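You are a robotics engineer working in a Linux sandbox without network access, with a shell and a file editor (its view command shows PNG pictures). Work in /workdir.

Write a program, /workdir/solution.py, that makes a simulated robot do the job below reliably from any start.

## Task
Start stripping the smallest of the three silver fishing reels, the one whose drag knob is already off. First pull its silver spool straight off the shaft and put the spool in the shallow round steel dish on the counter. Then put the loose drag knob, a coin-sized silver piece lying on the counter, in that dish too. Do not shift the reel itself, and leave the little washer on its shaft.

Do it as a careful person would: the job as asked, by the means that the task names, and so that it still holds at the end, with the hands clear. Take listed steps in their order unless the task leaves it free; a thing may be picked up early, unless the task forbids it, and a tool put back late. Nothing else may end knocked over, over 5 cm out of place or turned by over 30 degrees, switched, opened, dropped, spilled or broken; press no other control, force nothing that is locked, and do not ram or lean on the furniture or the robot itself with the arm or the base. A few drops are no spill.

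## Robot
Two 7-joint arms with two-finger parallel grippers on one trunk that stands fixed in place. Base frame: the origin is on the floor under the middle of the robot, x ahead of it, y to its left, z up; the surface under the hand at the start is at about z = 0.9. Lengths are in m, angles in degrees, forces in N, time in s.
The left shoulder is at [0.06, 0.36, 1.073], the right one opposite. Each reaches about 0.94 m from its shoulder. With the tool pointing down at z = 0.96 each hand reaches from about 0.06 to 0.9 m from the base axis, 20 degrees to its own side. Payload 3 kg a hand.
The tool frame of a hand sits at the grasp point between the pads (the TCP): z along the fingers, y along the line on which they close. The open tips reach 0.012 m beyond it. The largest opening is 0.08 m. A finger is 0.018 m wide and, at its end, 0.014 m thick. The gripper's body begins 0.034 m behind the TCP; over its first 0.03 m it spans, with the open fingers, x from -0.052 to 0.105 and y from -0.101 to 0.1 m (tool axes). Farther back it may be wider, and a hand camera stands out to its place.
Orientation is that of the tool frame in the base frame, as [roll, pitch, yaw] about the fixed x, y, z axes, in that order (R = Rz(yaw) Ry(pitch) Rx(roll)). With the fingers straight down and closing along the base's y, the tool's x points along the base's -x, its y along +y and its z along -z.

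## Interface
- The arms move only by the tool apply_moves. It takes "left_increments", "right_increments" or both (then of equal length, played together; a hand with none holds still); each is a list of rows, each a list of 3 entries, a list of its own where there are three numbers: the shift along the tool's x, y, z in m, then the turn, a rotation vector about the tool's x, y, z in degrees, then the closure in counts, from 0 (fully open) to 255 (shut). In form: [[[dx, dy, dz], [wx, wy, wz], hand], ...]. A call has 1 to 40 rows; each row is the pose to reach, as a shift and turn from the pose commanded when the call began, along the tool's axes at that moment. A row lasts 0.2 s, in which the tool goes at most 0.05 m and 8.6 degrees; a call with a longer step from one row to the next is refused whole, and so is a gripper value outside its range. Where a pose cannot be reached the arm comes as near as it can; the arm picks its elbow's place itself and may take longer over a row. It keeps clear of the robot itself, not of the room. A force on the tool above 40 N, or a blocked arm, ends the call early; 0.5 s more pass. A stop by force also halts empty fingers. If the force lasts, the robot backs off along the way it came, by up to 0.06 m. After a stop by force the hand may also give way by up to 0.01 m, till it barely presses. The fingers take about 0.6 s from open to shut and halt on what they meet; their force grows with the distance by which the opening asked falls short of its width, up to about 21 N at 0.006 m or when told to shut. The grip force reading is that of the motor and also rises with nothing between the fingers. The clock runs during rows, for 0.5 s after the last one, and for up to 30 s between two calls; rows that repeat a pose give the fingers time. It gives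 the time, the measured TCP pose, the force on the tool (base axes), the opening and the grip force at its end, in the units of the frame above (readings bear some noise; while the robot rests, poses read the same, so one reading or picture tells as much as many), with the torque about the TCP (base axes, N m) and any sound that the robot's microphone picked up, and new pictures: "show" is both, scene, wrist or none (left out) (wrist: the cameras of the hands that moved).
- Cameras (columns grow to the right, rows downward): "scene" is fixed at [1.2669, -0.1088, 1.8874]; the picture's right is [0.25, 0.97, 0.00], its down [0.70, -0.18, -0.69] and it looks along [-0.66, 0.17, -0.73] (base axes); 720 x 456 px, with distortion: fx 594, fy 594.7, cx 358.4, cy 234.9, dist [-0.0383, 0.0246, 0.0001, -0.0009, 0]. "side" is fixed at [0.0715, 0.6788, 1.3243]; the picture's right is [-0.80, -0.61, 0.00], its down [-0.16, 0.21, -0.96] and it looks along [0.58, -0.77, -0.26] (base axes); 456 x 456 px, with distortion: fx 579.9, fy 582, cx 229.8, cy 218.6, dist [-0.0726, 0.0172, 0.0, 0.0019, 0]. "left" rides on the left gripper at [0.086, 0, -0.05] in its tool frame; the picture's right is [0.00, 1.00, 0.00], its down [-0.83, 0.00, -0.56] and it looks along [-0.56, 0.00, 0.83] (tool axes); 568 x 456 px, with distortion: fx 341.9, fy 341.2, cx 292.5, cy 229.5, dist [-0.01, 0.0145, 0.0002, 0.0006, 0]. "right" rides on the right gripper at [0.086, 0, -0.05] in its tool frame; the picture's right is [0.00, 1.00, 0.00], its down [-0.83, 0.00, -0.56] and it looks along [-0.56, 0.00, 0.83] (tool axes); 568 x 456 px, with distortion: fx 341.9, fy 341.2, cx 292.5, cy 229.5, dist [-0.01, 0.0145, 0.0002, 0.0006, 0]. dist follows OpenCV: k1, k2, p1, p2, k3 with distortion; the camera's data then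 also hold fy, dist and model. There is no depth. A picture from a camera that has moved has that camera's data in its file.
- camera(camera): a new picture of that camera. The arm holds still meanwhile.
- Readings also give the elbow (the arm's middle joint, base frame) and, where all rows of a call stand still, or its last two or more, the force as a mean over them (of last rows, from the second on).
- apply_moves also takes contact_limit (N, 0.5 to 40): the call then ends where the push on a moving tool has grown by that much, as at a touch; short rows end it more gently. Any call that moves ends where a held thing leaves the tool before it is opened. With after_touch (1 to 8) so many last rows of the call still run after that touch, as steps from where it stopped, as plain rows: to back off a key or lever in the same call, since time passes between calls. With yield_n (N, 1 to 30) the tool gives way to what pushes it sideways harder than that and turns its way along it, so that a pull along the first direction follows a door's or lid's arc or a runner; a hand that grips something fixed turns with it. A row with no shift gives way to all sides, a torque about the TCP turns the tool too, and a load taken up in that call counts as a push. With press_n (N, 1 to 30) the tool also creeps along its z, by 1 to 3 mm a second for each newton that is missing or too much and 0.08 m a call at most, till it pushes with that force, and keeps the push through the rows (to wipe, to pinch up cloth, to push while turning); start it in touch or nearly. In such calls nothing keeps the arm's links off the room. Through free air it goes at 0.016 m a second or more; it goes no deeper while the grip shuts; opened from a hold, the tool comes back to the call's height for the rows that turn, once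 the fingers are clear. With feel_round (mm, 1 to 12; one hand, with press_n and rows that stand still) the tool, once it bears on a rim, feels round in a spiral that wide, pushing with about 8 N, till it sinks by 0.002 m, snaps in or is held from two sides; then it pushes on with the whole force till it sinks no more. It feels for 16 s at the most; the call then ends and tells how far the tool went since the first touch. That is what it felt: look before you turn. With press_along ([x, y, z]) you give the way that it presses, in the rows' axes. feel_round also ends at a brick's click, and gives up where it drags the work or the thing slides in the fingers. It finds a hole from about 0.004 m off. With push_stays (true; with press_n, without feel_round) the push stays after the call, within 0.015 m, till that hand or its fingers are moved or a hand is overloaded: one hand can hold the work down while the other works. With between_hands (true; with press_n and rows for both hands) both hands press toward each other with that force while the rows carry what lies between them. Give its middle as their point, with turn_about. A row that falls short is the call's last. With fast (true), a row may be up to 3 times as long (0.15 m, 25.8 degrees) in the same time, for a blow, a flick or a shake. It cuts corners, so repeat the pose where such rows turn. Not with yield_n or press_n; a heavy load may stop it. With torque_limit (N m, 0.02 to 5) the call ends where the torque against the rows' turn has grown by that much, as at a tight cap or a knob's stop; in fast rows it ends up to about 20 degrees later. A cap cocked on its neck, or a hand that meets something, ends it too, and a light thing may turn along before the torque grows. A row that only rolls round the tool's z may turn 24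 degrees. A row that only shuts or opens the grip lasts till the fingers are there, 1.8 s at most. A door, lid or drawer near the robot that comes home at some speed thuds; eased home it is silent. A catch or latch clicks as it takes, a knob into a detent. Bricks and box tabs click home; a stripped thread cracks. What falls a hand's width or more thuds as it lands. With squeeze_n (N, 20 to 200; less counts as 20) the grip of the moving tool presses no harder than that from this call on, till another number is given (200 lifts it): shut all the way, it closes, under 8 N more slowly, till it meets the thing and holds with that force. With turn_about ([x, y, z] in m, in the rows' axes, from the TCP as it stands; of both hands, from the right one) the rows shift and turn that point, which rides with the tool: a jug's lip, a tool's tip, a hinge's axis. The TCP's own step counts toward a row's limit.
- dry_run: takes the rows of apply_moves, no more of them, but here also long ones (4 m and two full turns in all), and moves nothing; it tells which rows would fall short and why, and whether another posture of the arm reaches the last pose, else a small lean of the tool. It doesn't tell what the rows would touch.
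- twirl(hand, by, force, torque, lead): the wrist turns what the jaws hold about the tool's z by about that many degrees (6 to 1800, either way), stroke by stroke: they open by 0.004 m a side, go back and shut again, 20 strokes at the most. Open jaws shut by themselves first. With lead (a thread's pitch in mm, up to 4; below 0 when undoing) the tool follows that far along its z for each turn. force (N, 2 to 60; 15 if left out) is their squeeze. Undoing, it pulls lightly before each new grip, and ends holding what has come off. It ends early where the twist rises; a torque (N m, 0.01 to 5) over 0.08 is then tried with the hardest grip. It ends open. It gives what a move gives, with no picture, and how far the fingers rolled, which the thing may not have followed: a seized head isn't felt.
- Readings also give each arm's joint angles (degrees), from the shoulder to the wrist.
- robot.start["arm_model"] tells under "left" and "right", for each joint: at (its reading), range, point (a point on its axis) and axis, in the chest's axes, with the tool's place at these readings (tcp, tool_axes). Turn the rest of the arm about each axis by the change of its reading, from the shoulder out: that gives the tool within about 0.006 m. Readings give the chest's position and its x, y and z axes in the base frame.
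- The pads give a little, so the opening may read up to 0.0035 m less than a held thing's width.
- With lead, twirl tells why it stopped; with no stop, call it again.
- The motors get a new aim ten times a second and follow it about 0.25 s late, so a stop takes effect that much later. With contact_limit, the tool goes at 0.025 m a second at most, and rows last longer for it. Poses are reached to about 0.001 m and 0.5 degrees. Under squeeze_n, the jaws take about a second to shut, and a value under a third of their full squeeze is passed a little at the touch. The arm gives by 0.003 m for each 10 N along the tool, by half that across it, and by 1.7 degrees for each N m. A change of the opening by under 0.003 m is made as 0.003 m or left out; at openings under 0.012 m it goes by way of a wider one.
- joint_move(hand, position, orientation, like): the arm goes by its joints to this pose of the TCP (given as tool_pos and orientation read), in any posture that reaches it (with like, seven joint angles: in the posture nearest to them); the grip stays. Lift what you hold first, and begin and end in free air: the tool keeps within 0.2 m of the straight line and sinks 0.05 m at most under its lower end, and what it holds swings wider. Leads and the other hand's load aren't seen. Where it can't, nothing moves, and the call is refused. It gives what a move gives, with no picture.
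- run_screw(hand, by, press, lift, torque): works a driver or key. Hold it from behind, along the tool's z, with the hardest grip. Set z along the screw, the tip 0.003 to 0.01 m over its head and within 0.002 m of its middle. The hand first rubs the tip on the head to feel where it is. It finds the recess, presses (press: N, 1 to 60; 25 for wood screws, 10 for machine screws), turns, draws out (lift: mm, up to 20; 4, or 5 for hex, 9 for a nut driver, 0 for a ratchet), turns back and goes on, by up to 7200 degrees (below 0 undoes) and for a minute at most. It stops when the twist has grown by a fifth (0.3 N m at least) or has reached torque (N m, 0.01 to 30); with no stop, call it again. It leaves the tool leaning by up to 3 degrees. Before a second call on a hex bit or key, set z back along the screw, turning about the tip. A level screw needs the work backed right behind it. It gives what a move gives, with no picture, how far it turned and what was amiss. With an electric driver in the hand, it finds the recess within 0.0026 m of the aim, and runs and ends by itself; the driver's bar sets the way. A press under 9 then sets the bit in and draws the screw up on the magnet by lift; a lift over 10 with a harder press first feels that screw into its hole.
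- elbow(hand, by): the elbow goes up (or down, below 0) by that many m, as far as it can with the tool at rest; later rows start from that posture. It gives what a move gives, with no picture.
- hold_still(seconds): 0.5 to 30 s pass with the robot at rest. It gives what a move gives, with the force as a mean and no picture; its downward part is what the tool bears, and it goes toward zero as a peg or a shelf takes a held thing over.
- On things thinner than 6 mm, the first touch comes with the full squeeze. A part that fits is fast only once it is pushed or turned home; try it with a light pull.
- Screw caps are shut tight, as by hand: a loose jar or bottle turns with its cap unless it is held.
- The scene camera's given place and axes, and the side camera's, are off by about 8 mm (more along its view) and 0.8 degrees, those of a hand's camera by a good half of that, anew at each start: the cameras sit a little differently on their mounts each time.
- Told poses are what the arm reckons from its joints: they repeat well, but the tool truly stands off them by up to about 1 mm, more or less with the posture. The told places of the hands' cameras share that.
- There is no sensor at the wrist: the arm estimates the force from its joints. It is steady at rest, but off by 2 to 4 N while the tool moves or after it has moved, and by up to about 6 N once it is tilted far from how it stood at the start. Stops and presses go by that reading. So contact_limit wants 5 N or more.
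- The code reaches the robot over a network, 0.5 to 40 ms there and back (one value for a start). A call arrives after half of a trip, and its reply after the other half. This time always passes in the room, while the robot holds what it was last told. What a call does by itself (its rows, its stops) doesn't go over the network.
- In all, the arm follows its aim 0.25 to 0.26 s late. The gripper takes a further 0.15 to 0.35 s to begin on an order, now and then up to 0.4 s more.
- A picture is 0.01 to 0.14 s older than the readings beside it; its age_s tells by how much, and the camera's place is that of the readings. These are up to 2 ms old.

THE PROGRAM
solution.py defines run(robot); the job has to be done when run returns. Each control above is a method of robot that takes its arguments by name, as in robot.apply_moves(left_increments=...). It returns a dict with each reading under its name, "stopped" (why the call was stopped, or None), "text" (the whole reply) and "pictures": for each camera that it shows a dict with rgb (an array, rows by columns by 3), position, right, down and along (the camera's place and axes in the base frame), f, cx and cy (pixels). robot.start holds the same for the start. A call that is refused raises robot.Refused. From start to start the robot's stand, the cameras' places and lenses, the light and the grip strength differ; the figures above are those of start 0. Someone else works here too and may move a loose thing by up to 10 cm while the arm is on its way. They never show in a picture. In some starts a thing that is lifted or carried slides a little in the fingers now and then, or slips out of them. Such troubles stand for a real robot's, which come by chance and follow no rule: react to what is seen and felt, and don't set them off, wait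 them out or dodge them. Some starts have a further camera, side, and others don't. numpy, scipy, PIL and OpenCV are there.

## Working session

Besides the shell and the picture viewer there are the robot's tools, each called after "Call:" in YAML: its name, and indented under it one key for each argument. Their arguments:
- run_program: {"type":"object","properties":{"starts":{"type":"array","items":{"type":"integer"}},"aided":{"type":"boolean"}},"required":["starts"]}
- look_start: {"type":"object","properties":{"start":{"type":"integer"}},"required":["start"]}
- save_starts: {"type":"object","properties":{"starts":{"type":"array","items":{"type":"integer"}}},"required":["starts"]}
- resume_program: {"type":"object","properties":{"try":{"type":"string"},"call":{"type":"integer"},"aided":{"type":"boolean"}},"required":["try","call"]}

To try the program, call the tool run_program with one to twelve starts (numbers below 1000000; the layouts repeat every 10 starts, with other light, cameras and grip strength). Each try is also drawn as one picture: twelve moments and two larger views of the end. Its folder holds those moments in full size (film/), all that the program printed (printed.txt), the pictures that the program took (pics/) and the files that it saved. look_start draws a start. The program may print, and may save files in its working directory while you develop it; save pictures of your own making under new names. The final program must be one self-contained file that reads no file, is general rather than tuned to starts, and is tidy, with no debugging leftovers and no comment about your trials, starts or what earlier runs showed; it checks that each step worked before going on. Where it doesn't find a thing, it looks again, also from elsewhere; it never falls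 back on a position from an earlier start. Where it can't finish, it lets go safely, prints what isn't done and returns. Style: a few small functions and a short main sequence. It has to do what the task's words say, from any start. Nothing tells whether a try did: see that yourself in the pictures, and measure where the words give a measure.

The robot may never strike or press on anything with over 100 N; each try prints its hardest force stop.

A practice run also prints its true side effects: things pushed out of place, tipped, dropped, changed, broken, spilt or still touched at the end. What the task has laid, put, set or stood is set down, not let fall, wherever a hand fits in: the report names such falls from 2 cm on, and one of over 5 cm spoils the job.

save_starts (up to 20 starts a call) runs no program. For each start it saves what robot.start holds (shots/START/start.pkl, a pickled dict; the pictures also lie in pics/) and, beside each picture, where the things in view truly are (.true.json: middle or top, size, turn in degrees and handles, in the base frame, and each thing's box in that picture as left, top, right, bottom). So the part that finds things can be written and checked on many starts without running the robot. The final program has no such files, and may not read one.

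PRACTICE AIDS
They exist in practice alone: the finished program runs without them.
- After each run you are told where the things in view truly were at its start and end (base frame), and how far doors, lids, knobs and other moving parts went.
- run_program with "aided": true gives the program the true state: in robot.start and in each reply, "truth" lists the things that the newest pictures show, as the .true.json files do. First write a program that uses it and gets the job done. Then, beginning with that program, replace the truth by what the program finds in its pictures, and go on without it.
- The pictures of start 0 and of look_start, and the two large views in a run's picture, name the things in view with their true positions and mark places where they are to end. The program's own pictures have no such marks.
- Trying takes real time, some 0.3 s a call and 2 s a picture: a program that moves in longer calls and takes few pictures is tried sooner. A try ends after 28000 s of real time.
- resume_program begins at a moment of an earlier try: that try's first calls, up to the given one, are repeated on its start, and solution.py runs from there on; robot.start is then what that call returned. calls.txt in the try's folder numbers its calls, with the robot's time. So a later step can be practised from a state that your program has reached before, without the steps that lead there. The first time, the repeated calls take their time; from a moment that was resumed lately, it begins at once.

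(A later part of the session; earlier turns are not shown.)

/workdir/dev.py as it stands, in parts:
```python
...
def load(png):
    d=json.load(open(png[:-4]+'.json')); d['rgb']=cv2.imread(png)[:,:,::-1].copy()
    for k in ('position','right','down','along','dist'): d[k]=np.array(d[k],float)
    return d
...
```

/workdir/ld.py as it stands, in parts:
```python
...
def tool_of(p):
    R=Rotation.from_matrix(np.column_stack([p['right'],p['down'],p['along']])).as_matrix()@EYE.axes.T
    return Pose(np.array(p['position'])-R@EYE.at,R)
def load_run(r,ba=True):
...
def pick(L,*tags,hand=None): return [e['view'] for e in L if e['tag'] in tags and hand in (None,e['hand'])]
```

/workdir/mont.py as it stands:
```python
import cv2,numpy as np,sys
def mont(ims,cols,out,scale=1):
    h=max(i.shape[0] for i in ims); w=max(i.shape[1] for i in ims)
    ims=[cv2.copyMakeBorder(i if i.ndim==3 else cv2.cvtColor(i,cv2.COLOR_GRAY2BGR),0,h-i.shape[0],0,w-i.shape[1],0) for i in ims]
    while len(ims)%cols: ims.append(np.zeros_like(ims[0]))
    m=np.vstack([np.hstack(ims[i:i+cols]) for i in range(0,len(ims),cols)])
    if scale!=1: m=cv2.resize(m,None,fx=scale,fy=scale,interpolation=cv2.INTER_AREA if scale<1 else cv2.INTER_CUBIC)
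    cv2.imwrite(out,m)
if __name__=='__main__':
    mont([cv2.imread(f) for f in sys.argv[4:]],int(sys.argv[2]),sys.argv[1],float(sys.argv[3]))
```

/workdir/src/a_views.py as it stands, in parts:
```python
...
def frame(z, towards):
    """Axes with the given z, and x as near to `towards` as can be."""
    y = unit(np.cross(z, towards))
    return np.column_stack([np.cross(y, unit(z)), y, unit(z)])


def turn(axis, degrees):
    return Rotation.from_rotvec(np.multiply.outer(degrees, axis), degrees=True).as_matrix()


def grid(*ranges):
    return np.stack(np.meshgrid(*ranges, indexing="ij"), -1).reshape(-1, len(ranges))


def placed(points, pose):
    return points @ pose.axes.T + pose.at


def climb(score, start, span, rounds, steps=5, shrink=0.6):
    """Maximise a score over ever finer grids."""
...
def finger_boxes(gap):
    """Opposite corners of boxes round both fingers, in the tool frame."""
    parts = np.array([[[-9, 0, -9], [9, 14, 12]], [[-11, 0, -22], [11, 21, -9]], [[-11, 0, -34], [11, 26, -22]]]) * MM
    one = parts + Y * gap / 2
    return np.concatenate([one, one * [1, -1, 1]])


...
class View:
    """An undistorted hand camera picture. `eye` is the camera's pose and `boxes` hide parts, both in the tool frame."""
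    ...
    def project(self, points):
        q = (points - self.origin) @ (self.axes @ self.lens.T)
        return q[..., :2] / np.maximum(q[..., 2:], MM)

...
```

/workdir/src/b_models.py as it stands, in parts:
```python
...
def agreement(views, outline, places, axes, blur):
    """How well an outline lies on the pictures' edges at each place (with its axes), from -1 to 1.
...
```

Call:
resume_program:
  try: "018_start4"
  call: 71
  aided: true

```text
start 4: the program ran to its end; ended at 107 s after 13 calls; force stops 0; side effects: reel small is still touched; picture: runs/019_start4/film.png
truly, at the start (base frame, m): small silver reel middle [0.694, 0.114, 0.938], turned -103.0 degrees; small silver reel spool middle [0.722, 0.131, 0.962], turned -103.0 degrees; parts dish middle [0.473, -0.05, 0.911], turned -90.0 degrees; small silver reel drag knob middle [0.757, 0.035, 0.906], turned -90.0 degrees; medium silver reel drag knob middle [0.773, -0.131, 0.99], turned -129.0 degrees; crumpled tissue middle [0.665, -0.222, 0.912], its own corners [[0.686, -0.151, 0.911], [0.731, -0.171, 0.914], [0.639, -0.288, 0.9], [0.619, -0.294, 0.91]], 20% lying open; medium silver reel spool middle [0.766, -0.146, 0.97], turned -129.0 degrees; large silver reel bail middle [0.748, -0.29, 0.996], turned to -0.0 degrees (shut 0.0, open 118.0); medium silver reel rotor middle [0.761, -0.159, 0.953], turned to -0.0 degrees (shut 0.0, open 360.0); large silver reel drag knob middle [0.777, -0.266, 1.005], turned -115.0 degrees; medium silver reel bail middle [0.788, -0.158, 0.979], turned to -0.0 degrees (shut 0.0, open 118.0); bronze reel bail middle [0.701, 0.398, 1.0], turned to -0.0 degrees (shut 0.0, open 118.0); bronze reel drag knob middle [0.678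, 0.428, 1.002], turned -93.0 degrees; medium silver reel middle [0.73, -0.149, 0.943], turned -129.0 degrees; bronze reel spool middle [0.682, 0.41, 0.98], turned -93.0 degrees; large silver reel spool middle [0.775, -0.285, 0.982], turned -115.0 degrees
truly, at the end (base frame, m): small silver reel middle [0.693, 0.112, 0.938], turned -105.0 degrees; small silver reel spool middle [0.718, 0.154, 0.966], turned -89.0 degrees; parts dish middle [0.473, -0.05, 0.911], turned -90.0 degrees; small silver reel drag knob middle [0.757, 0.035, 0.906], turned -90.0 degrees; small silver reel rotor middle [0.722, 0.115, 0.946], turned to 3.0 degrees (shut 0.0, open 360.0); small silver reel washer middle [0.721, 0.126, 0.96], turned -105.0 degrees; small silver reel bail middle [0.742, 0.138, 0.959], turned to -0.0 degrees (shut 0.0, open 118.0); small silver reel crank middle [0.727, 0.132, 0.913], turned to 0.6 degrees (shut 0.0, open 360.0); small silver reel anti-reverse switch middle [0.74, 0.099, 0.934], turned to -22.0 degrees (shut -22.0, open 22.0); small silver reel grip middle [0.738, 0.173, 0.913], turned to -5.3 degrees (shut 0.0, open 360.0); torn tissue scrap middle [0.732, -0.029, 0.906], its own corners [[0.704, -0.042, 0.902], [0.739, -0.055, 0.9], [0.748, -0.024, 0.902], [0.729, -0.002, 0.9]], 64% lying open; bronze reel anti-reverse switch middle [0.714, 0.378, 0.944], turned to -22.0 degrees (shut -22.0, open 22.0); bronze reel middle [0.648, 0.382, 0.949], turned -93.0 degrees; bronze reel bail middle [0.701, 0.398, 1.0], turned to -0.0 degrees (shut 0.0, open 118.0); bronze reel rotor middle [0.686, 0.394, 0.96], turned to -0.0 degrees (shut 0.0, open 360.0); long tray middle [0.658, 0.07, 0.72], turned -90.0 degrees
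truly, parts that move: large silver reel bail turns from 0 (shut) to 118 (open) degrees: -0 at the start, -0 to -0 on the way, -0 at the end; medium silver reel rotor turns from 0 (shut) to 360 (open) degrees: -0 at the start, -0 to -0 on the way, -0 at the end; medium silver reel bail turns from 0 (shut) to 118 (open) degrees: -0 at the start, -0 to -0 on the way, -0 at the end; bronze reel bail turns from 0 (shut) to 118 (open) degrees: -0 at the start, -0 to -0 on the way, -0 at the end; bronze reel rotor turns from 0 (shut) to 360 (open) degrees: -0 at the start, -0 to -0 on the way, -0 at the end; bronze reel anti-reverse switch turns from -22 (shut) to 22 (open) degrees: -22 at the start, -22 to -22 on the way, -22 at the end; bronze reel crank turns from 0 (shut) to 360 (open) degrees: -0 at the start, -0 to -0 on the way, -0 at the end; bronze reel grip turns from 0 (shut) to 360 (open) degrees: 0 at the start, 0 to 0 on the way, 0 at the end
start 92.1 0.0429 [2.2, -0.9, 1.5] [0.7195, 0.1353, 0.9679]
93.2 gap 42.9 grip 19.6 F [ 1.5 -2.5 -0.6] spool in tool [ 0.9 -0.3  8.5] 
94.1 gap 42.9 grip 19.1 F [-0.1 -2.7  2.3] spool in tool [1.  0.2 9. ] 
95.0 gap 42.9 grip 19.5 F [ 0.4 -1.6  3.3] spool in tool [0.7 0.1 8.7] 
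96.0 gap 42.9 grip 19.7 F [-0.3 -2.4  2.8] spool in tool [ 0.9 -0.4  8.5] 
96.9 gap 42.9 grip 20.0 F [-0.1 -1.3  2.7] spool in tool [ 0.7 -0.   8.5] 
97.8 gap 42.9 grip 20.3 F [-0.1 -1.8  2.8] spool in tool [ 0.6 -0.   8.5] 
98.9 gap 33.3 grip 0.0 F [-0.1 -1.9  1.4] spool in tool [-16.1   4.6  34.9] stopped in row 2 (left hand): the held thing left 
99.8 gap 0.0 grip 14.5 F [-0.3 -1.5  2.9] spool in tool [-15.2   3.6  44.4] 
100.8 gap 0.0 grip 14.4 F [-0.7 -0.8  1.7] spool in tool [-15.4   3.6  51.8] 
102.3 gap 0.0 grip 13.8 F [-0.4 -1.4  2. ] spool in tool [-14.5   3.5  52.2] 
103.8 gap 0.0 grip 14.0 F [-0.6 -1.   1.9] spool in tool [-14.5   3.5  52.2] 
105.3 gap 0.0 grip 13.7 F [-0.3 -1.1  1.9] spool in tool [-14.5   3.5  52.2] 
106.8 gap 0.0 grip 13.7 F [-0.5 -1.2  1.9] spool in tool [-14.5   3.5  52.2]
```

```bash
cd /workdir && cat > solution.py <<'E'
import numpy as np
np.set_printoptions(suppress=True,precision=1)
def run(robot):
    s=robot.start
    print('start',s['time_s'],s['left_finger_gap'],s['left_contact_force'],s['left_tool_pos'])
    from scipy.spatial.transform import Rotation
    def show(r):
        R=Rotation.from_euler('xyz',r['left_orientation'],degrees=True).as_matrix(); p=np.array(r['left_tool_pos'])
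        t=[t for t in r.get('truth',[]) if 'spool' in t['name']]
        print(f"{r['time_s']:.1f} gap {r['left_finger_gap']*1e3:.1f} grip {r['left_grip_force']} F",np.array(r['left_contact_force'])@R,'spool in tool',(np.array(t[0]['centre'])-p)@R*1e3 if t else None,t and t[0]['tilt'],(r['stopped'] or '')[:50])
    show(robot.apply_moves(left_increments=[[[0,0,0],[0,0,0],255]],show='both'))
    robot.camera(camera='right')
    for i in range(3):
        r=robot.apply_moves(left_increments=[[[0,0,-0.004],[0,0,0],255],[[0,0,-0.008],[0,0,0],255]],contact_limit=20,show='wrist'); show(r)
E
```

```text
(no output)
```

Call:
resume_program:
  try: "018_start0"
  call: 74
  aided: true

```text
start 0: the program ran to its end; ended at 101 s after 5 calls; force stops 0; side effects: reel small spool is still touched; picture: runs/020_start0/film.png
truly, at the start (base frame, m): small silver reel middle [0.644, 0.064, 0.938], turned -103.0 degrees; small silver reel spool middle [0.672, 0.08, 0.962], turned -103.0 degrees; parts dish middle [0.423, -0.1, 0.911], turned -90.0 degrees; small silver reel drag knob middle [0.707, -0.015, 0.906], turned -90.0 degrees; large silver reel drag knob middle [0.727, -0.316, 1.005], turned -115.0 degrees; medium silver reel drag knob middle [0.723, -0.181, 0.99], turned -129.0 degrees; large silver reel bail middle [0.698, -0.34, 0.996], turned to -0.0 degrees (shut 0.0, open 118.0); medium silver reel bail middle [0.738, -0.208, 0.979], turned to -0.0 degrees (shut 0.0, open 118.0); medium silver reel spool middle [0.716, -0.196, 0.97], turned -129.0 degrees; large silver reel spool middle [0.725, -0.335, 0.982], turned -115.0 degrees; bronze reel bail middle [0.651, 0.348, 1.0], turned to -0.0 degrees (shut 0.0, open 118.0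); bronze reel drag knob middle [0.628, 0.377, 1.002], turned -93.0 degrees; medium silver reel rotor middle [0.711, -0.209, 0.953], turned to -0.0 degrees (shut 0.0, open 360.0); bronze reel spool middle [0.632, 0.359, 0.98], turned -93.0 degrees; medium silver reel anti-reverse switch middle [0.722, -0.235, 0.939], turned to -22.0 degrees (shut -22.0, open 22.0); large silver reel rotor middle [0.723, -0.352, 0.962], turned to 0.0 degrees (shut 0.0, open 360.0)
truly, at the end (base frame, m): small silver reel middle [0.644, 0.065, 0.938], turned -102.0 degrees; small silver reel spool middle [0.669, 0.129, 0.99], turned -76.0 degrees; parts dish middle [0.423, -0.1, 0.911], turned -90.0 degrees; small silver reel drag knob middle [0.707, -0.015, 0.906], turned -90.0 degrees; small silver reel bail middle [0.69, 0.094, 0.958], turned to -0.0 degrees (shut 0.0, open 118.0); small silver reel washer middle [0.671, 0.08, 0.96], turned -102.0 degrees; small silver reel rotor middle [0.672, 0.069, 0.946], turned to -2.1 degrees (shut 0.0, open 360.0); small silver reel grip middle [0.685, 0.127, 0.913], turned to 11.0 degrees (shut 0.0, open 360.0); small silver reel crank middle [0.677, 0.086, 0.913], turned to -0.4 degrees (shut 0.0, open 360.0); small silver reel anti-reverse switch middle [0.691, 0.053, 0.934], turned to -22.0 degrees (shut -22.0, open 22.0); torn tissue scrap middle [0.682, -0.079, 0.906], its own corners [[0.654, -0.092, 0.902], [0.689, -0.105, 0.9], [0.698, -0.074, 0.902], [0.679, -0.052, 0.9]], 64% lying open; bronze reel middle [0.598, 0.332, 0.949], turned -93.0 degrees; bronze reel bail middle [0.651, 0.348, 1.0], turned to -0.0 degrees (shut 0.0, open 118.0); bronze reel rotor middle [0.636, 0.344, 0.96], turned to -0.0 degrees (shut 0.0, open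 360.0); bronze reel spool middle [0.632, 0.359, 0.98], turned -93.0 degrees; medium silver reel drag knob middle [0.723, -0.181, 0.99], turned -129.0 degrees
truly, parts that move: large silver reel bail turns from 0 (shut) to 118 (open) degrees: -0 at the start, -0 to -0 on the way, -0 at the end; medium silver reel bail turns from 0 (shut) to 118 (open) degrees: -0 at the start, -0 to -0 on the way, -0 at the end; bronze reel bail turns from 0 (shut) to 118 (open) degrees: -0 at the start, -0 to -0 on the way, -0 at the end; medium silver reel rotor turns from 0 (shut) to 360 (open) degrees: -0 at the start, -0 to -0 on the way, -0 at the end; medium silver reel anti-reverse switch turns from -22 (shut) to 22 (open) degrees: -22 at the start, -22 to -22 on the way, -22 at the end; large silver reel rotor turns from 0 (shut) to 360 (open) degrees: 0 at the start, 0 to 0 on the way, 0 at the end; bronze reel rotor turns from 0 (shut) to 360 (open) degrees: -0 at the start, -0 to -0 on the way, -0 at the end; bronze reel anti-reverse switch turns from -22 (shut) to 22 (open) degrees: -22 at the start, -22 to -22 on the way, -22 at the end
start 97.7 0.036 [0.6, 0.0, -0.9] [0.668, 0.1166, 1.0043]
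98.5 gap 36.0 grip 20.6 F [-1.  -0.5  1.1] spool in tool [-18.    1.4  27.2] 48 
99.5 gap 36.0 grip 20.0 F [-0.8 -0.4  0.9] spool in tool [-18.5   1.7  26.7] 48 
100.4 gap 36.0 grip 19.9 F [-1.  -0.3  1.7] spool in tool [-18.    1.2  27.3] 48 
101.3 gap 36.0 grip 20.7 F [-0.9  0.2  1.7] spool in tool [-18.7   1.6  26.7] 48
```

```bash
cd /workdir && for r in runs/01[0-7]*; do echo "== $r"; grep -h "shut left\|shut right 0.0[1-9]\|STOP\|lost\|draw_spool\|best_match spool" $r/trace.txt 2>/dev/null | cut -c1-130 | head -14; done
```

```text
== runs/010_start9
== runs/011_start6
92 shut left 0.042 [669.6  92.  975.6]y78
96 draw_spool True 
124 best_match spool 4 0.64@[411.3 -80.9 922.6]z1 
141 shut right 0.0262 [707.3 -13.6 912.4]y90
164 best_match spool 4 0.62@[410.2 -80.8 922.3]z1 
== runs/012_start0
93 shut left 0.0422 [669.8  92.  975.4]y78
96 STOP stopped in row 14 (left hand): the held thing left the tool; the comma [ 666.6  122.9 1013.4]y78
97 draw_spool False 
154 best_match spool 20 0.46@[609.9 107.6 917.1]z-1 
236 best_match spool 20 0.42@[610.3 107.8 916.5]z-1 
314 best_match spool 20 0.45@[609.9 107.4 917.5]z-1 
351 shut left 0.0428 [613.  105.5 930.4]y-60
370 best_match spool 4 0.43@[443.6 -85.4 918.7]z-1 
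434 best_match spool 20 0.51@[442.7 -84.1 921. ]z-1 
472 shut right 0.0248 [766.6  25.4 914.5]y-80
494 best_match spool 4 0.43@[443.9 -86.3 916.3]z-1 
== runs/012_start2
94 shut left 0.042 [720.   91.5 974.8]y78
97 draw_spool True 
125 best_match spool 4 0.64@[460.6 -80.8 922.7]z1 
142 shut right 0.025 [756.3 -11.7 914.1]y110
191 STOP stopped in row 9 (right hand): the held thing left the tool; the comma [ 467.6 -237.   938. ]y125
243 best_match spool 20 0.60@[460.9 -81.4 922.4]z1 
326 best_match spool 20 0.57@[461.2 -81.8 922.6]z1 
361 shut right 0.026 [ 394.6 -274.7  912.5]y-0
453 best_match spool 20 0.60@[465.2 -78.8 923. ]z1 
536 best_match spool 20 0.60@[465.3 -79.  922.5]z1 
619 best_match spool 20 0.58@[465.2 -79.3 922.4]z1 
== runs/012_start3
96 shut left 0.0422 [669.   93.1 974.6]y78
99 draw_spool True 
136 best_match spool 4 0.61@[411.1 -82.9 923.6]z1 
153 shut right 0.0262 [707.5 -15.7 912.4]y90
255 best_match spool 20 0.57@[412.8 -82.5 921.3]z1 
294 shut right 0.0265 [ 438.1 -239.9  912.1]y0
344 STOP stopped in row 8 (right hand): the force on the tool passed its limit  [ 440.1 -239.8  912.5]y-60
397 best_match spool 20 0.57@[414.2 -81.4 921.1]z1 
432 shut right 0.0258 [ 440.1 -240.4  912.5]y0
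534 best_match spool 20 0.53@[414.9 -81.1 920.7]z1 
570 shut right 0.0265 [ 439.5 -240.   912.3]y-0
674 best_match spool 20 0.57@[416.4 -80.2 921.3]z1 
716 shut right 0.0265 [ 440.  -240.   912.2]y-0
816 best_match spool 20 0.54@[418.4 -79.  921.5]z1 
== runs/013_start2
97 shut left 0.042 [720.1  92.  974.7]y78
100 draw_spool True 
130 best_match spool 4 0.61@[463.1 -83.1 922.8]z1 
148 shut right 0.026 [757.7 -11.1 913.8]y90
176 best_match spool 4 0.60@[462.8 -82.3 923.1]z1 
== runs/013_start3
99 shut left 0.0422 [669.6  91.8 974.3]y78
102 draw_spool True 
111 STOP stopped in row 5 (left hand): the held thing left the tool; the comman [ 587.9  134.5 1005.2]y52
159 best_match spool 20 0.48@[508.2 122.8 918.4]z1 
194 shut left 0.0422 [509.4 122.7 936.9]y0
195 STOP stopped in row 4 (left hand): the held thing left the tool; the comman [494.4  89.1 967.1]y0
246 best_match spool 20 0.48@[514.7 137.5 918.3]z1 
282 shut left 0.0435 [514.9 137.9 936.9]y0
285 STOP stopped in row 12 (left hand): the held thing left the tool; the comma [439.8 -39.1 968.6]y-0
333 best_match spool 20 0.47@[ 4.503e+02 -6.000e-01  9.185e+02]z1 
373 shut right 0.0432 [4.502e+02 5.000e-01 9.376e+02]y20
391 best_match spool 4 0.58@[365.5 -94.7 923.3]z1 
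410 shut right 0.0262 [707.6 -14.2 912.2]y90
431 best_match spool 4 0.56@[364.1 -93.6 922.9]z1 
== runs/013_start5
96 shut left 0.0429 [721.4  90.9 974.7]y77
100 draw_spool True 
130 best_match spool 4 0.63@[463.1 -83.2 923.4]z1 
148 shut right 0.0259 [757.6 -11.3 914. ]y90
176 best_match spool 4 0.58@[463.1 -81.6 923.3]z1 
== runs/013_start9
98 shut left 0.0422 [668.5  92.9 973.7]y78
102 draw_spool True 
132 best_match spool 4 0.59@[410.7 -81.7 922.2]z1 
150 shut right 0.0264 [707.8 -15.6 912.5]y90
172 best_match spool 4 0.60@[410.8 -81.9 922.9]z1 
== runs/014_start3
95 shut left 0.0428 [670.2  92.  974.8]y78
98 draw_spool True 
164 best_match spool 20 0.49@[498.  118.5 919.3]z1 
200 shut left 0.0422 [498.5 118.8 921.9]y0
315 best_match spool 20 0.48@[419.6 118.2 918.8]z1 
351 shut left 0.0422 [420.3 118.2 937.5]y0
460 best_match spool 20 0.46@[420.8 119.3 918.9]z1 
548 best_match spool 20 0.49@[360.4 119.3 918.9]z1 
583 shut left 0.0422 [361.1 119.4 936.9]y0
584 STOP stopped in row 4 (left hand): the held thing left the tool; the comman [406.5 119.3 963. ]y0
637 best_match spool 20 0.48@[371.  122.6 918.7]z1 
672 shut left 0.0428 [371.5 122.2 922. ]y0
785 best_match spool 20 0.47@[418.3 118.8 918.8]z1 
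822 shut left 0.0432 [418.8 119.2 937.2]y0
== runs/015_start4
90 shut left 0.0429 [720.3 134.7 967.6]y77
94 draw_spool True 
168 best_match spool 20 0.53@[458.4 -28.5 921.3]z1 
211 shut left 0.0263 [757.8  35.  912.5]y90
213 STOP stopped in row 4 (left hand): the held thing left the tool; the comman [ 757.9   35.4 1043. ]y90
== runs/016_start3
21 STOP stopped in row 28 (right hand): the held thing left the tool; the comm [ 422.9 -239.3  937. ]y90
57 STOP stopped in row 5 (right hand): the held thing left the tool; the comma [ 420.  -239.3  938.9]y-68
239 STOP stopped in row 5 (right hand): the held thing left the tool; the comma [ 419.7 -340.7  943. ]y-90
307 STOP stopped in row 1 (right hand): the held thing left the tool; the comma [ 419.6 -340.2  937.1]y-4
323 STOP stopped in row 5 (right hand): the held thing left the tool; the comma [ 420.3 -339.6  942.2]y-80
352 STOP stopped in row 7 (right hand): the force on the tool passed its limit  [ 419.5 -340.1  912.3]y-85
398 STOP stopped in row 4 (right hand): the held thing left the tool; the comma [ 419.4 -317.7  938.7]y6
506 STOP stopped in row 22 (right hand): the arm was blocked (hand on something [ 420.4 -301.4 1000.1]y87
== runs/017_start3
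21 lost [ 419.9 -260.4  923.8]y75
56 STOP stopped in row 30 (right hand): the held thing left the tool; the comm [ 420.2 -311.1  924.3]y-77
162 STOP stopped in row 8 (right hand): the held thing left the tool; the comma [ 420.5 -311.8  923.9]y23
265 STOP stopped in row 18 (right hand): the held thing left the tool; the comm [ 420.5 -329.8  925. ]y-35
278 STOP stopped in row 16 (right hand): the held thing left the tool; the comm [ 420.3 -331.3  924. ]y-47
374 STOP stopped in row 13 (right hand): the held thing left the tool; the comm [ 420.2 -280.5  924.5]y74
386 STOP stopped in row 6 (right hand): the held thing left the tool; the comma [ 419.4 -306.8  924.9]y20
404 STOP stopped in row 31 (right hand): the held thing left the tool; the comm [ 420.  -338.1  923.5]y-63
462 STOP stopped in row 2 (right hand): the held thing left the tool; the comma [ 420.  -324.8  924.6]y-29
516 STOP stopped in row 18 (right hand): the held thing left the tool; the comm [ 420.4 -337.2  923.8]y-6
571 STOP stopped in row 32 (right hand): the held thing left the tool; the comm [ 419.8 -306.4  923.4]y10
605 STOP stopped in row 30 (right hand): the held thing left the tool; the comm [ 420.2 -336.6  924.8]y66
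668 STOP stopped in row 26 (right hand): the held thing left the tool; the comm [ 419.8 -337.4  925.4]y74
686 STOP stopped in row 31 (right hand): the force on the tool passed its limit [ 419.7 -296.7  924.5]y41
```

```bash
cd /workdir && ls runs/019_start4/pics runs/020_start0/pics | grep png | tr '\n' ' '; python3 - <<'E'
from ld import *
L=load_run('runs/018_start3',ba=False)
print([(e['tag'],e['hand'][0],int(e.get('t',0))) for e in L if e['tag']!='survey'])
e=[e for e in L if e['tag']=='sight_dish'][0]
cv2.imwrite('v/b.png',e['pic']['rgb'][...,::-1])
E
ls runs/020_start0/pics/*.png | tail -7
```

```text
086_left.png 087_left.png 088_left.png 089_left.png 091_left.png 092_left.png 093_left.png 094_left.png 095_left.png 096_left.png 098_left.png 099_left.png 100_left.png 090_left.png 090_scene.png 091_right.png 092_left.png 093_left.png 094_left.png [('start', 'l', 0), ('start', 'r', 0), ('steady_reel', 'l', 74), ('steady_reel', 'l', 76), ('steady_reel', 'l', 77), ('steady_reel', 'r', 81), ('steady_reel', 'l', 85), ('spool_on_shaft', 'l', 87), ('spool_on_shaft', 'l', 88), ('sight_dish', 'l', 112), ('<genexpr>', 'l', 113), ('<genexpr>', 'l', 115), ('pick_up', 'r', 203), ('pick_up', 'r', 204), ('pick_up', 'r', 206), ('pick_up', 'r', 211), ('pick_up', 'r', 300), ('pick_up', 'r', 301), ('pick_up', 'r', 303), ('pick_up', 'r', 308), ('sight_dish', 'r', 315), ('<genexpr>', 'r', 316), ('<genexpr>', 'r', 318)]
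runs/020_start0/pics/090_left.png
runs/020_start0/pics/090_scene.png
runs/020_start0/pics/091_right.png
runs/020_start0/pics/092_left.png
runs/020_start0/pics/093_left.png
runs/020_start0/pics/094_left.png
```

```bash
cd /workdir && python3 mont.py v/a.png 3 1.1 v/b.png runs/019_start4/pics/092_left.png runs/019_start4/pics/093_left.png runs/020_start0/pics/090_left.png runs/020_start0/pics/091_right.png runs/020_start0/pics/094_left.png
```

```text
(no output)
```

View /workdir/v/a.png

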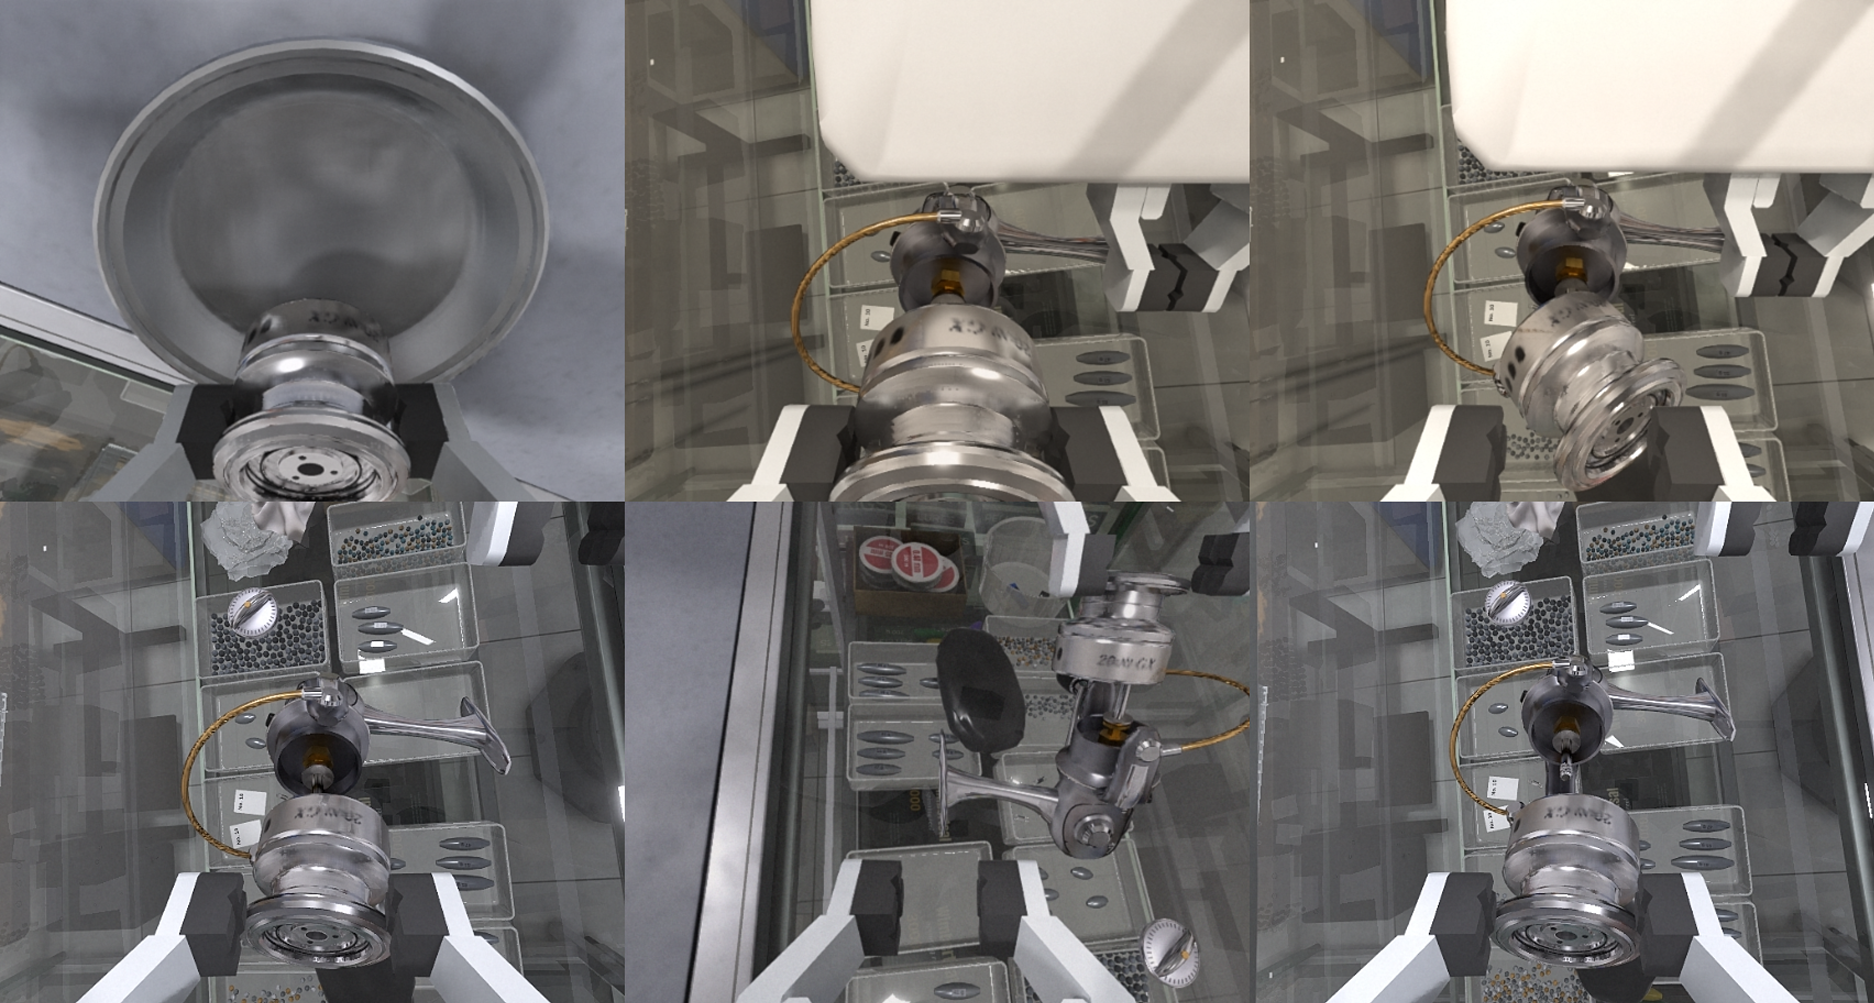

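```bash
cd /workdir && python3 - <<'E'
from ld import *
import pickle
for r in sorted(glob.glob('runs/01[1-58]*')):
    try: L=pickle.load(open(r+'/log.pkl','rb'))
    except: continue
    o=[]
    for e in L:
        if e.get('gap',0)>0.03 and e['gap']<0.045 and e['hand']=='left' and e['all']:
            t=[t for t in e['all'] if t['name']=='small silver reel spool']
            if t: o.append(f"{e['t']:.0f} g{e['gap']*1e3:.1f} {(np.array(t[0]['centre'])-e['p'])@e['R']*1e3} tilt {t[0]['tilt']}")
    print(r,o[:3])
E
```

```text
runs/011_start6 ['109 g42.0 [ 1.4   0.6  18.21] tilt 1', '112 g42.0 [ 0.81 -0.12 19.  ] tilt 1']
runs/012_start0 ['355 g42.8 [ 3.08  0.23 12.01] tilt 180', '359 g42.8 [ 3.25 -0.25 11.41] tilt 180']
runs/012_start2 ['110 g42.0 [ 0.73  0.88 19.1 ] tilt 4', '114 g42.0 [ 1.5   1.75 19.7 ] tilt 4']
runs/012_start3 ['112 g41.8 [ 2.52  0.2  21.2 ] tilt 0', '114 g41.8 [ 2.01 -0.13 21.5 ] tilt 0', '120 g41.8 [ 2.15  0.57 21.7 ] tilt 0']
runs/013_start2 ['113 g42.0 [ 0.3  -0.71 19.9 ] tilt 2', '114 g42.0 [ 0.46 -0.79 20.3 ] tilt 3', '116 g42.0 [-0.01 -0.79 20.1 ] tilt 2']
runs/013_start3 []
runs/013_start5 ['112 g42.2 [ 0.67 -0.56 19.8 ] tilt 4', '114 g42.2 [ 0.18 -0.17 19.9 ] tilt 4', '115 g42.2 [ 0.92 -0.97 19.81] tilt 4']
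runs/013_start9 ['115 g42.2 [ 1.62  0.35 18.  ] tilt 1', '116 g42.2 [ 1.44 -0.33 17.9 ] tilt 1', '117 g42.2 [ 1.86 -0.06 17.7 ] tilt 1']
runs/014_start3 []
runs/015_start4 ['107 g42.9 [0.94 0.01 8.2 ] tilt 0', '108 g42.9 [0.67 0.42 7.4 ] tilt 0', '109 g42.9 [0.84 0.54 8.2 ] tilt 0']
runs/018_start0 []
runs/018_start3 ['112 g42.8 [1.41 0.71 7.81] tilt 2', '114 g42.8 [2.28 0.42 7.49] tilt 1', '115 g42.8 [2.03 0.42 8.29] tilt 2']
runs/018_start4 []
```

```bash
cd /workdir && cat > z2.py <<'E'
from ld import *
def loose_spool(views, pose, *ranges, outline=None, blur=2*MM):
    outline=SPOOL.rests[0].outline if outline is None else outline
    def moved(steps):
        return placed(steps[..., :3] * MM, pose), pose.axes @ turn(steps[..., 3:] @ [X, Y], 1)
    steps = grid(*ranges)
    scores = np.concatenate([agreement(views, outline[::2], *moved(part), blur) for part in np.array_split(steps, len(steps) // 1000 + 1)])
    res=[]
    for step in steps[np.argsort(scores)[-6:]]:
        for b, span in ((1.2 * MM, 1), (0.5 * MM, 0.25)):
            step, score = climb(lambda s: agreement(views, outline, *moved(s), b), step, span*np.array([2, 2, 2, 5, 5]), rounds=5, steps=3, shrink=0.75)
        res.append((score,step))
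    res.sort(key=lambda r:-r[0])
    return res,Pose(*moved(res[0][1]))
def draw(v,pose):
    im=v.rgb[...,::-1].copy(); o=SPOOL.rests[0].outline
    vis=(o[:,2]@pose.axes.T)@(v.origin-pose.at)>=0
    for p in v.project(placed(o[vis,0],pose)): cv2.circle(im,tuple(p.round().astype(int)),1,(0,255,0),-1)
    return im
def from_pic(run,name,eye,gap):
    j=json.load(open(f'{run}/pics/{name}.json')); j['rgb']=cv2.imread(f'{run}/pics/{name}.png')[...,::-1].copy()
    return j
from u6 import REELAX, shift_of
ims=[]
L=load_run('runs/018_start4'); V=pick(L,'spool_on_shaft'); reel=Pose(np.array([719.5,130.9,961.7])*MM,REELAX)
HANG=(range(-16,17,4),range(-32,5,4),range(0,41,4),range(-10,41,10),range(-30,31,10))
for vs in (V[:2],V[2:]):
    t=time.time(); res,p=loose_spool(vs,reel,*HANG); print(time.time()-t,[(round(s,2),st.round(0)) for s,st in res[:4]],p.at*1e3)
    ims+=[draw(v,p) for v in vs]
eye4=Pose((V[0].origin-V[0].tool.at)@V[0].tool.axes,V[0].tool.axes.T@V[0].axes)
e0=[e for e in L if e['tag']=='spool_on_shaft'][0]; off=e0['p']-tool_of(e0['pic']).at
def V_of(run,name,eye,gap,off):
    j=from_pic(run,name,eye,gap); t=tool_of(j); return View(j,Pose(t.at+off,t.axes),eye,finger_boxes(gap))
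vs=[V_of('runs/019_start4',n,eye4,0.0,off) for n in('094_left','100_left')]
res,p=loose_spool(vs,reel,*HANG); print([(round(s,2),st.round(0)) for s,st in res[:4]],p.at*1e3); ims+=[draw(v,p) for v in vs]
INH=(range(-2,3,2),range(-24,9,4),range(-24,5,4),range(-40,61,10),[0])
def inhand(v):
    nominal=Pose(placed(7*MM*Z,v.tool),v.tool.axes@frame(-Z,Y).T)
    t=time.time(); res,p=loose_spool([v],nominal,*INH); print('hand',round(time.time()-t,1),[(round(s,2),st.round(0)) for s,st in res[:3]],(p.at-v.tool.at)@v.tool.axes*1e3); ims.append(draw(v,p))
inhand(V_of('runs/019_start4','092_left',eye4,0.043,off))
L=load_run('runs/018_start0'); V=pick(L,'spool_on_shaft'); eye0=Pose((V[0].origin-V[0].tool.at)@V[0].tool.axes,V[0].tool.axes.T@V[0].axes)
e0=[e for e in L if e['tag']=='spool_on_shaft'][0]; off=e0['p']-tool_of(e0['pic']).at
inhand(V_of('runs/020_start0','090_left',eye0,0.036,off)); inhand(V_of('runs/020_start0','094_left',eye0,0.036,off))
for r in ('018_start3','015_start4','013_start5'):
    L=load_run('runs/'+r); e=[e for e in L if e['hand']=='left' and 0.04<e['gap']<0.045][0]; v=e['view']
    inhand(View(e['pic'],v.tool,Pose((v.origin-v.tool.at)@v.tool.axes,v.tool.axes.T@v.axes),finger_boxes(e['gap'])))
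mont(ims,4,'v/a.png',0.85)
E
python3 z2.py
```

```text
1.1255881786346436 [(np.float64(0.54), array([-1., -0., -0., -0.,  1.])), (np.float64(0.54), array([-1., -0., -0., -0.,  1.])), (np.float64(0.54), array([-1., -0., -0., -1.,  1.])), (np.float64(0.54), array([-1., -0., -0., -1.,  1.]))] [720.21 131.06 961.54]
1.1476378440856934 [(np.float64(0.54), array([  2., -17.,  20.,   5.,  15.])), (np.float64(0.54), array([  2., -17.,  20.,   5.,  15.])), (np.float64(0.54), array([  2., -17.,  20.,   5.,  15.])), (np.float64(0.54), array([  2., -17.,  20.,   5.,  15.]))] [719.95 156.65 965.85]
[(np.float64(0.48), array([  4., -15.,  19.,   3.,  36.])), (np.float64(0.48), array([  4., -15.,  19.,   3.,  36.])), (np.float64(0.44), array([  5., -18.,  16.,   4.,  35.])), (np.float64(0.42), array([  6., -20.,  13.,   3.,  32.]))] [717.04 154.92 966.08]
hand 0.4 [(np.float64(0.33), array([ 0., -5., -8.,  4., -2.])), (np.float64(0.32), array([ 0., -4., -6.,  2., -0.])), (np.float64(0.32), array([-0., -3., -5.,  2.,  0.]))] [-4.53  0.13 14.51]
hand 0.4 [(np.float64(0.46), array([  2., -19., -20.,   7.,  -4.])), (np.float64(0.46), array([  2., -19., -20.,   7.,  -4.])), (np.float64(0.46), array([  2., -19., -20.,   7.,  -4.]))] [-18.99   1.54  26.66]
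hand 0.4 [(np.float64(0.43), array([  2., -19., -19.,   9.,  -6.])), (np.float64(0.43), array([  2., -18., -19.,   9.,  -5.])), (np.float64(0.43), array([  2., -19., -20.,  10.,  -5.]))] [-18.56   1.91  26.44]
hand 0.4 [(np.float64(0.49), array([ 0.,  2., -1.,  2., -2.])), (np.float64(0.49), array([ 0.,  2., -1.,  1., -3.])), (np.float64(0.49), array([ 0.,  2., -1.,  1., -3.]))] [1.88 0.21 7.62]
hand 0.4 [(np.float64(0.34), array([  0.,  12.,   7., -31.,  -1.])), (np.float64(0.33), array([  0.,   5.,   7., -45., -10.])), (np.float64(0.33), array([ 2., -5., -7.,  1.,  4.]))] [11.94  0.21  0.35]
hand 0.4 [(np.float64(0.63), array([ -1.,   0., -13.,  -3.,   3.])), (np.float64(0.63), array([ -1.,   0., -13.,  -3.,   3.])), (np.float64(0.63), array([ -1.,   0., -13.,  -3.,   3.]))] [ 0.42 -0.94 19.62]
```

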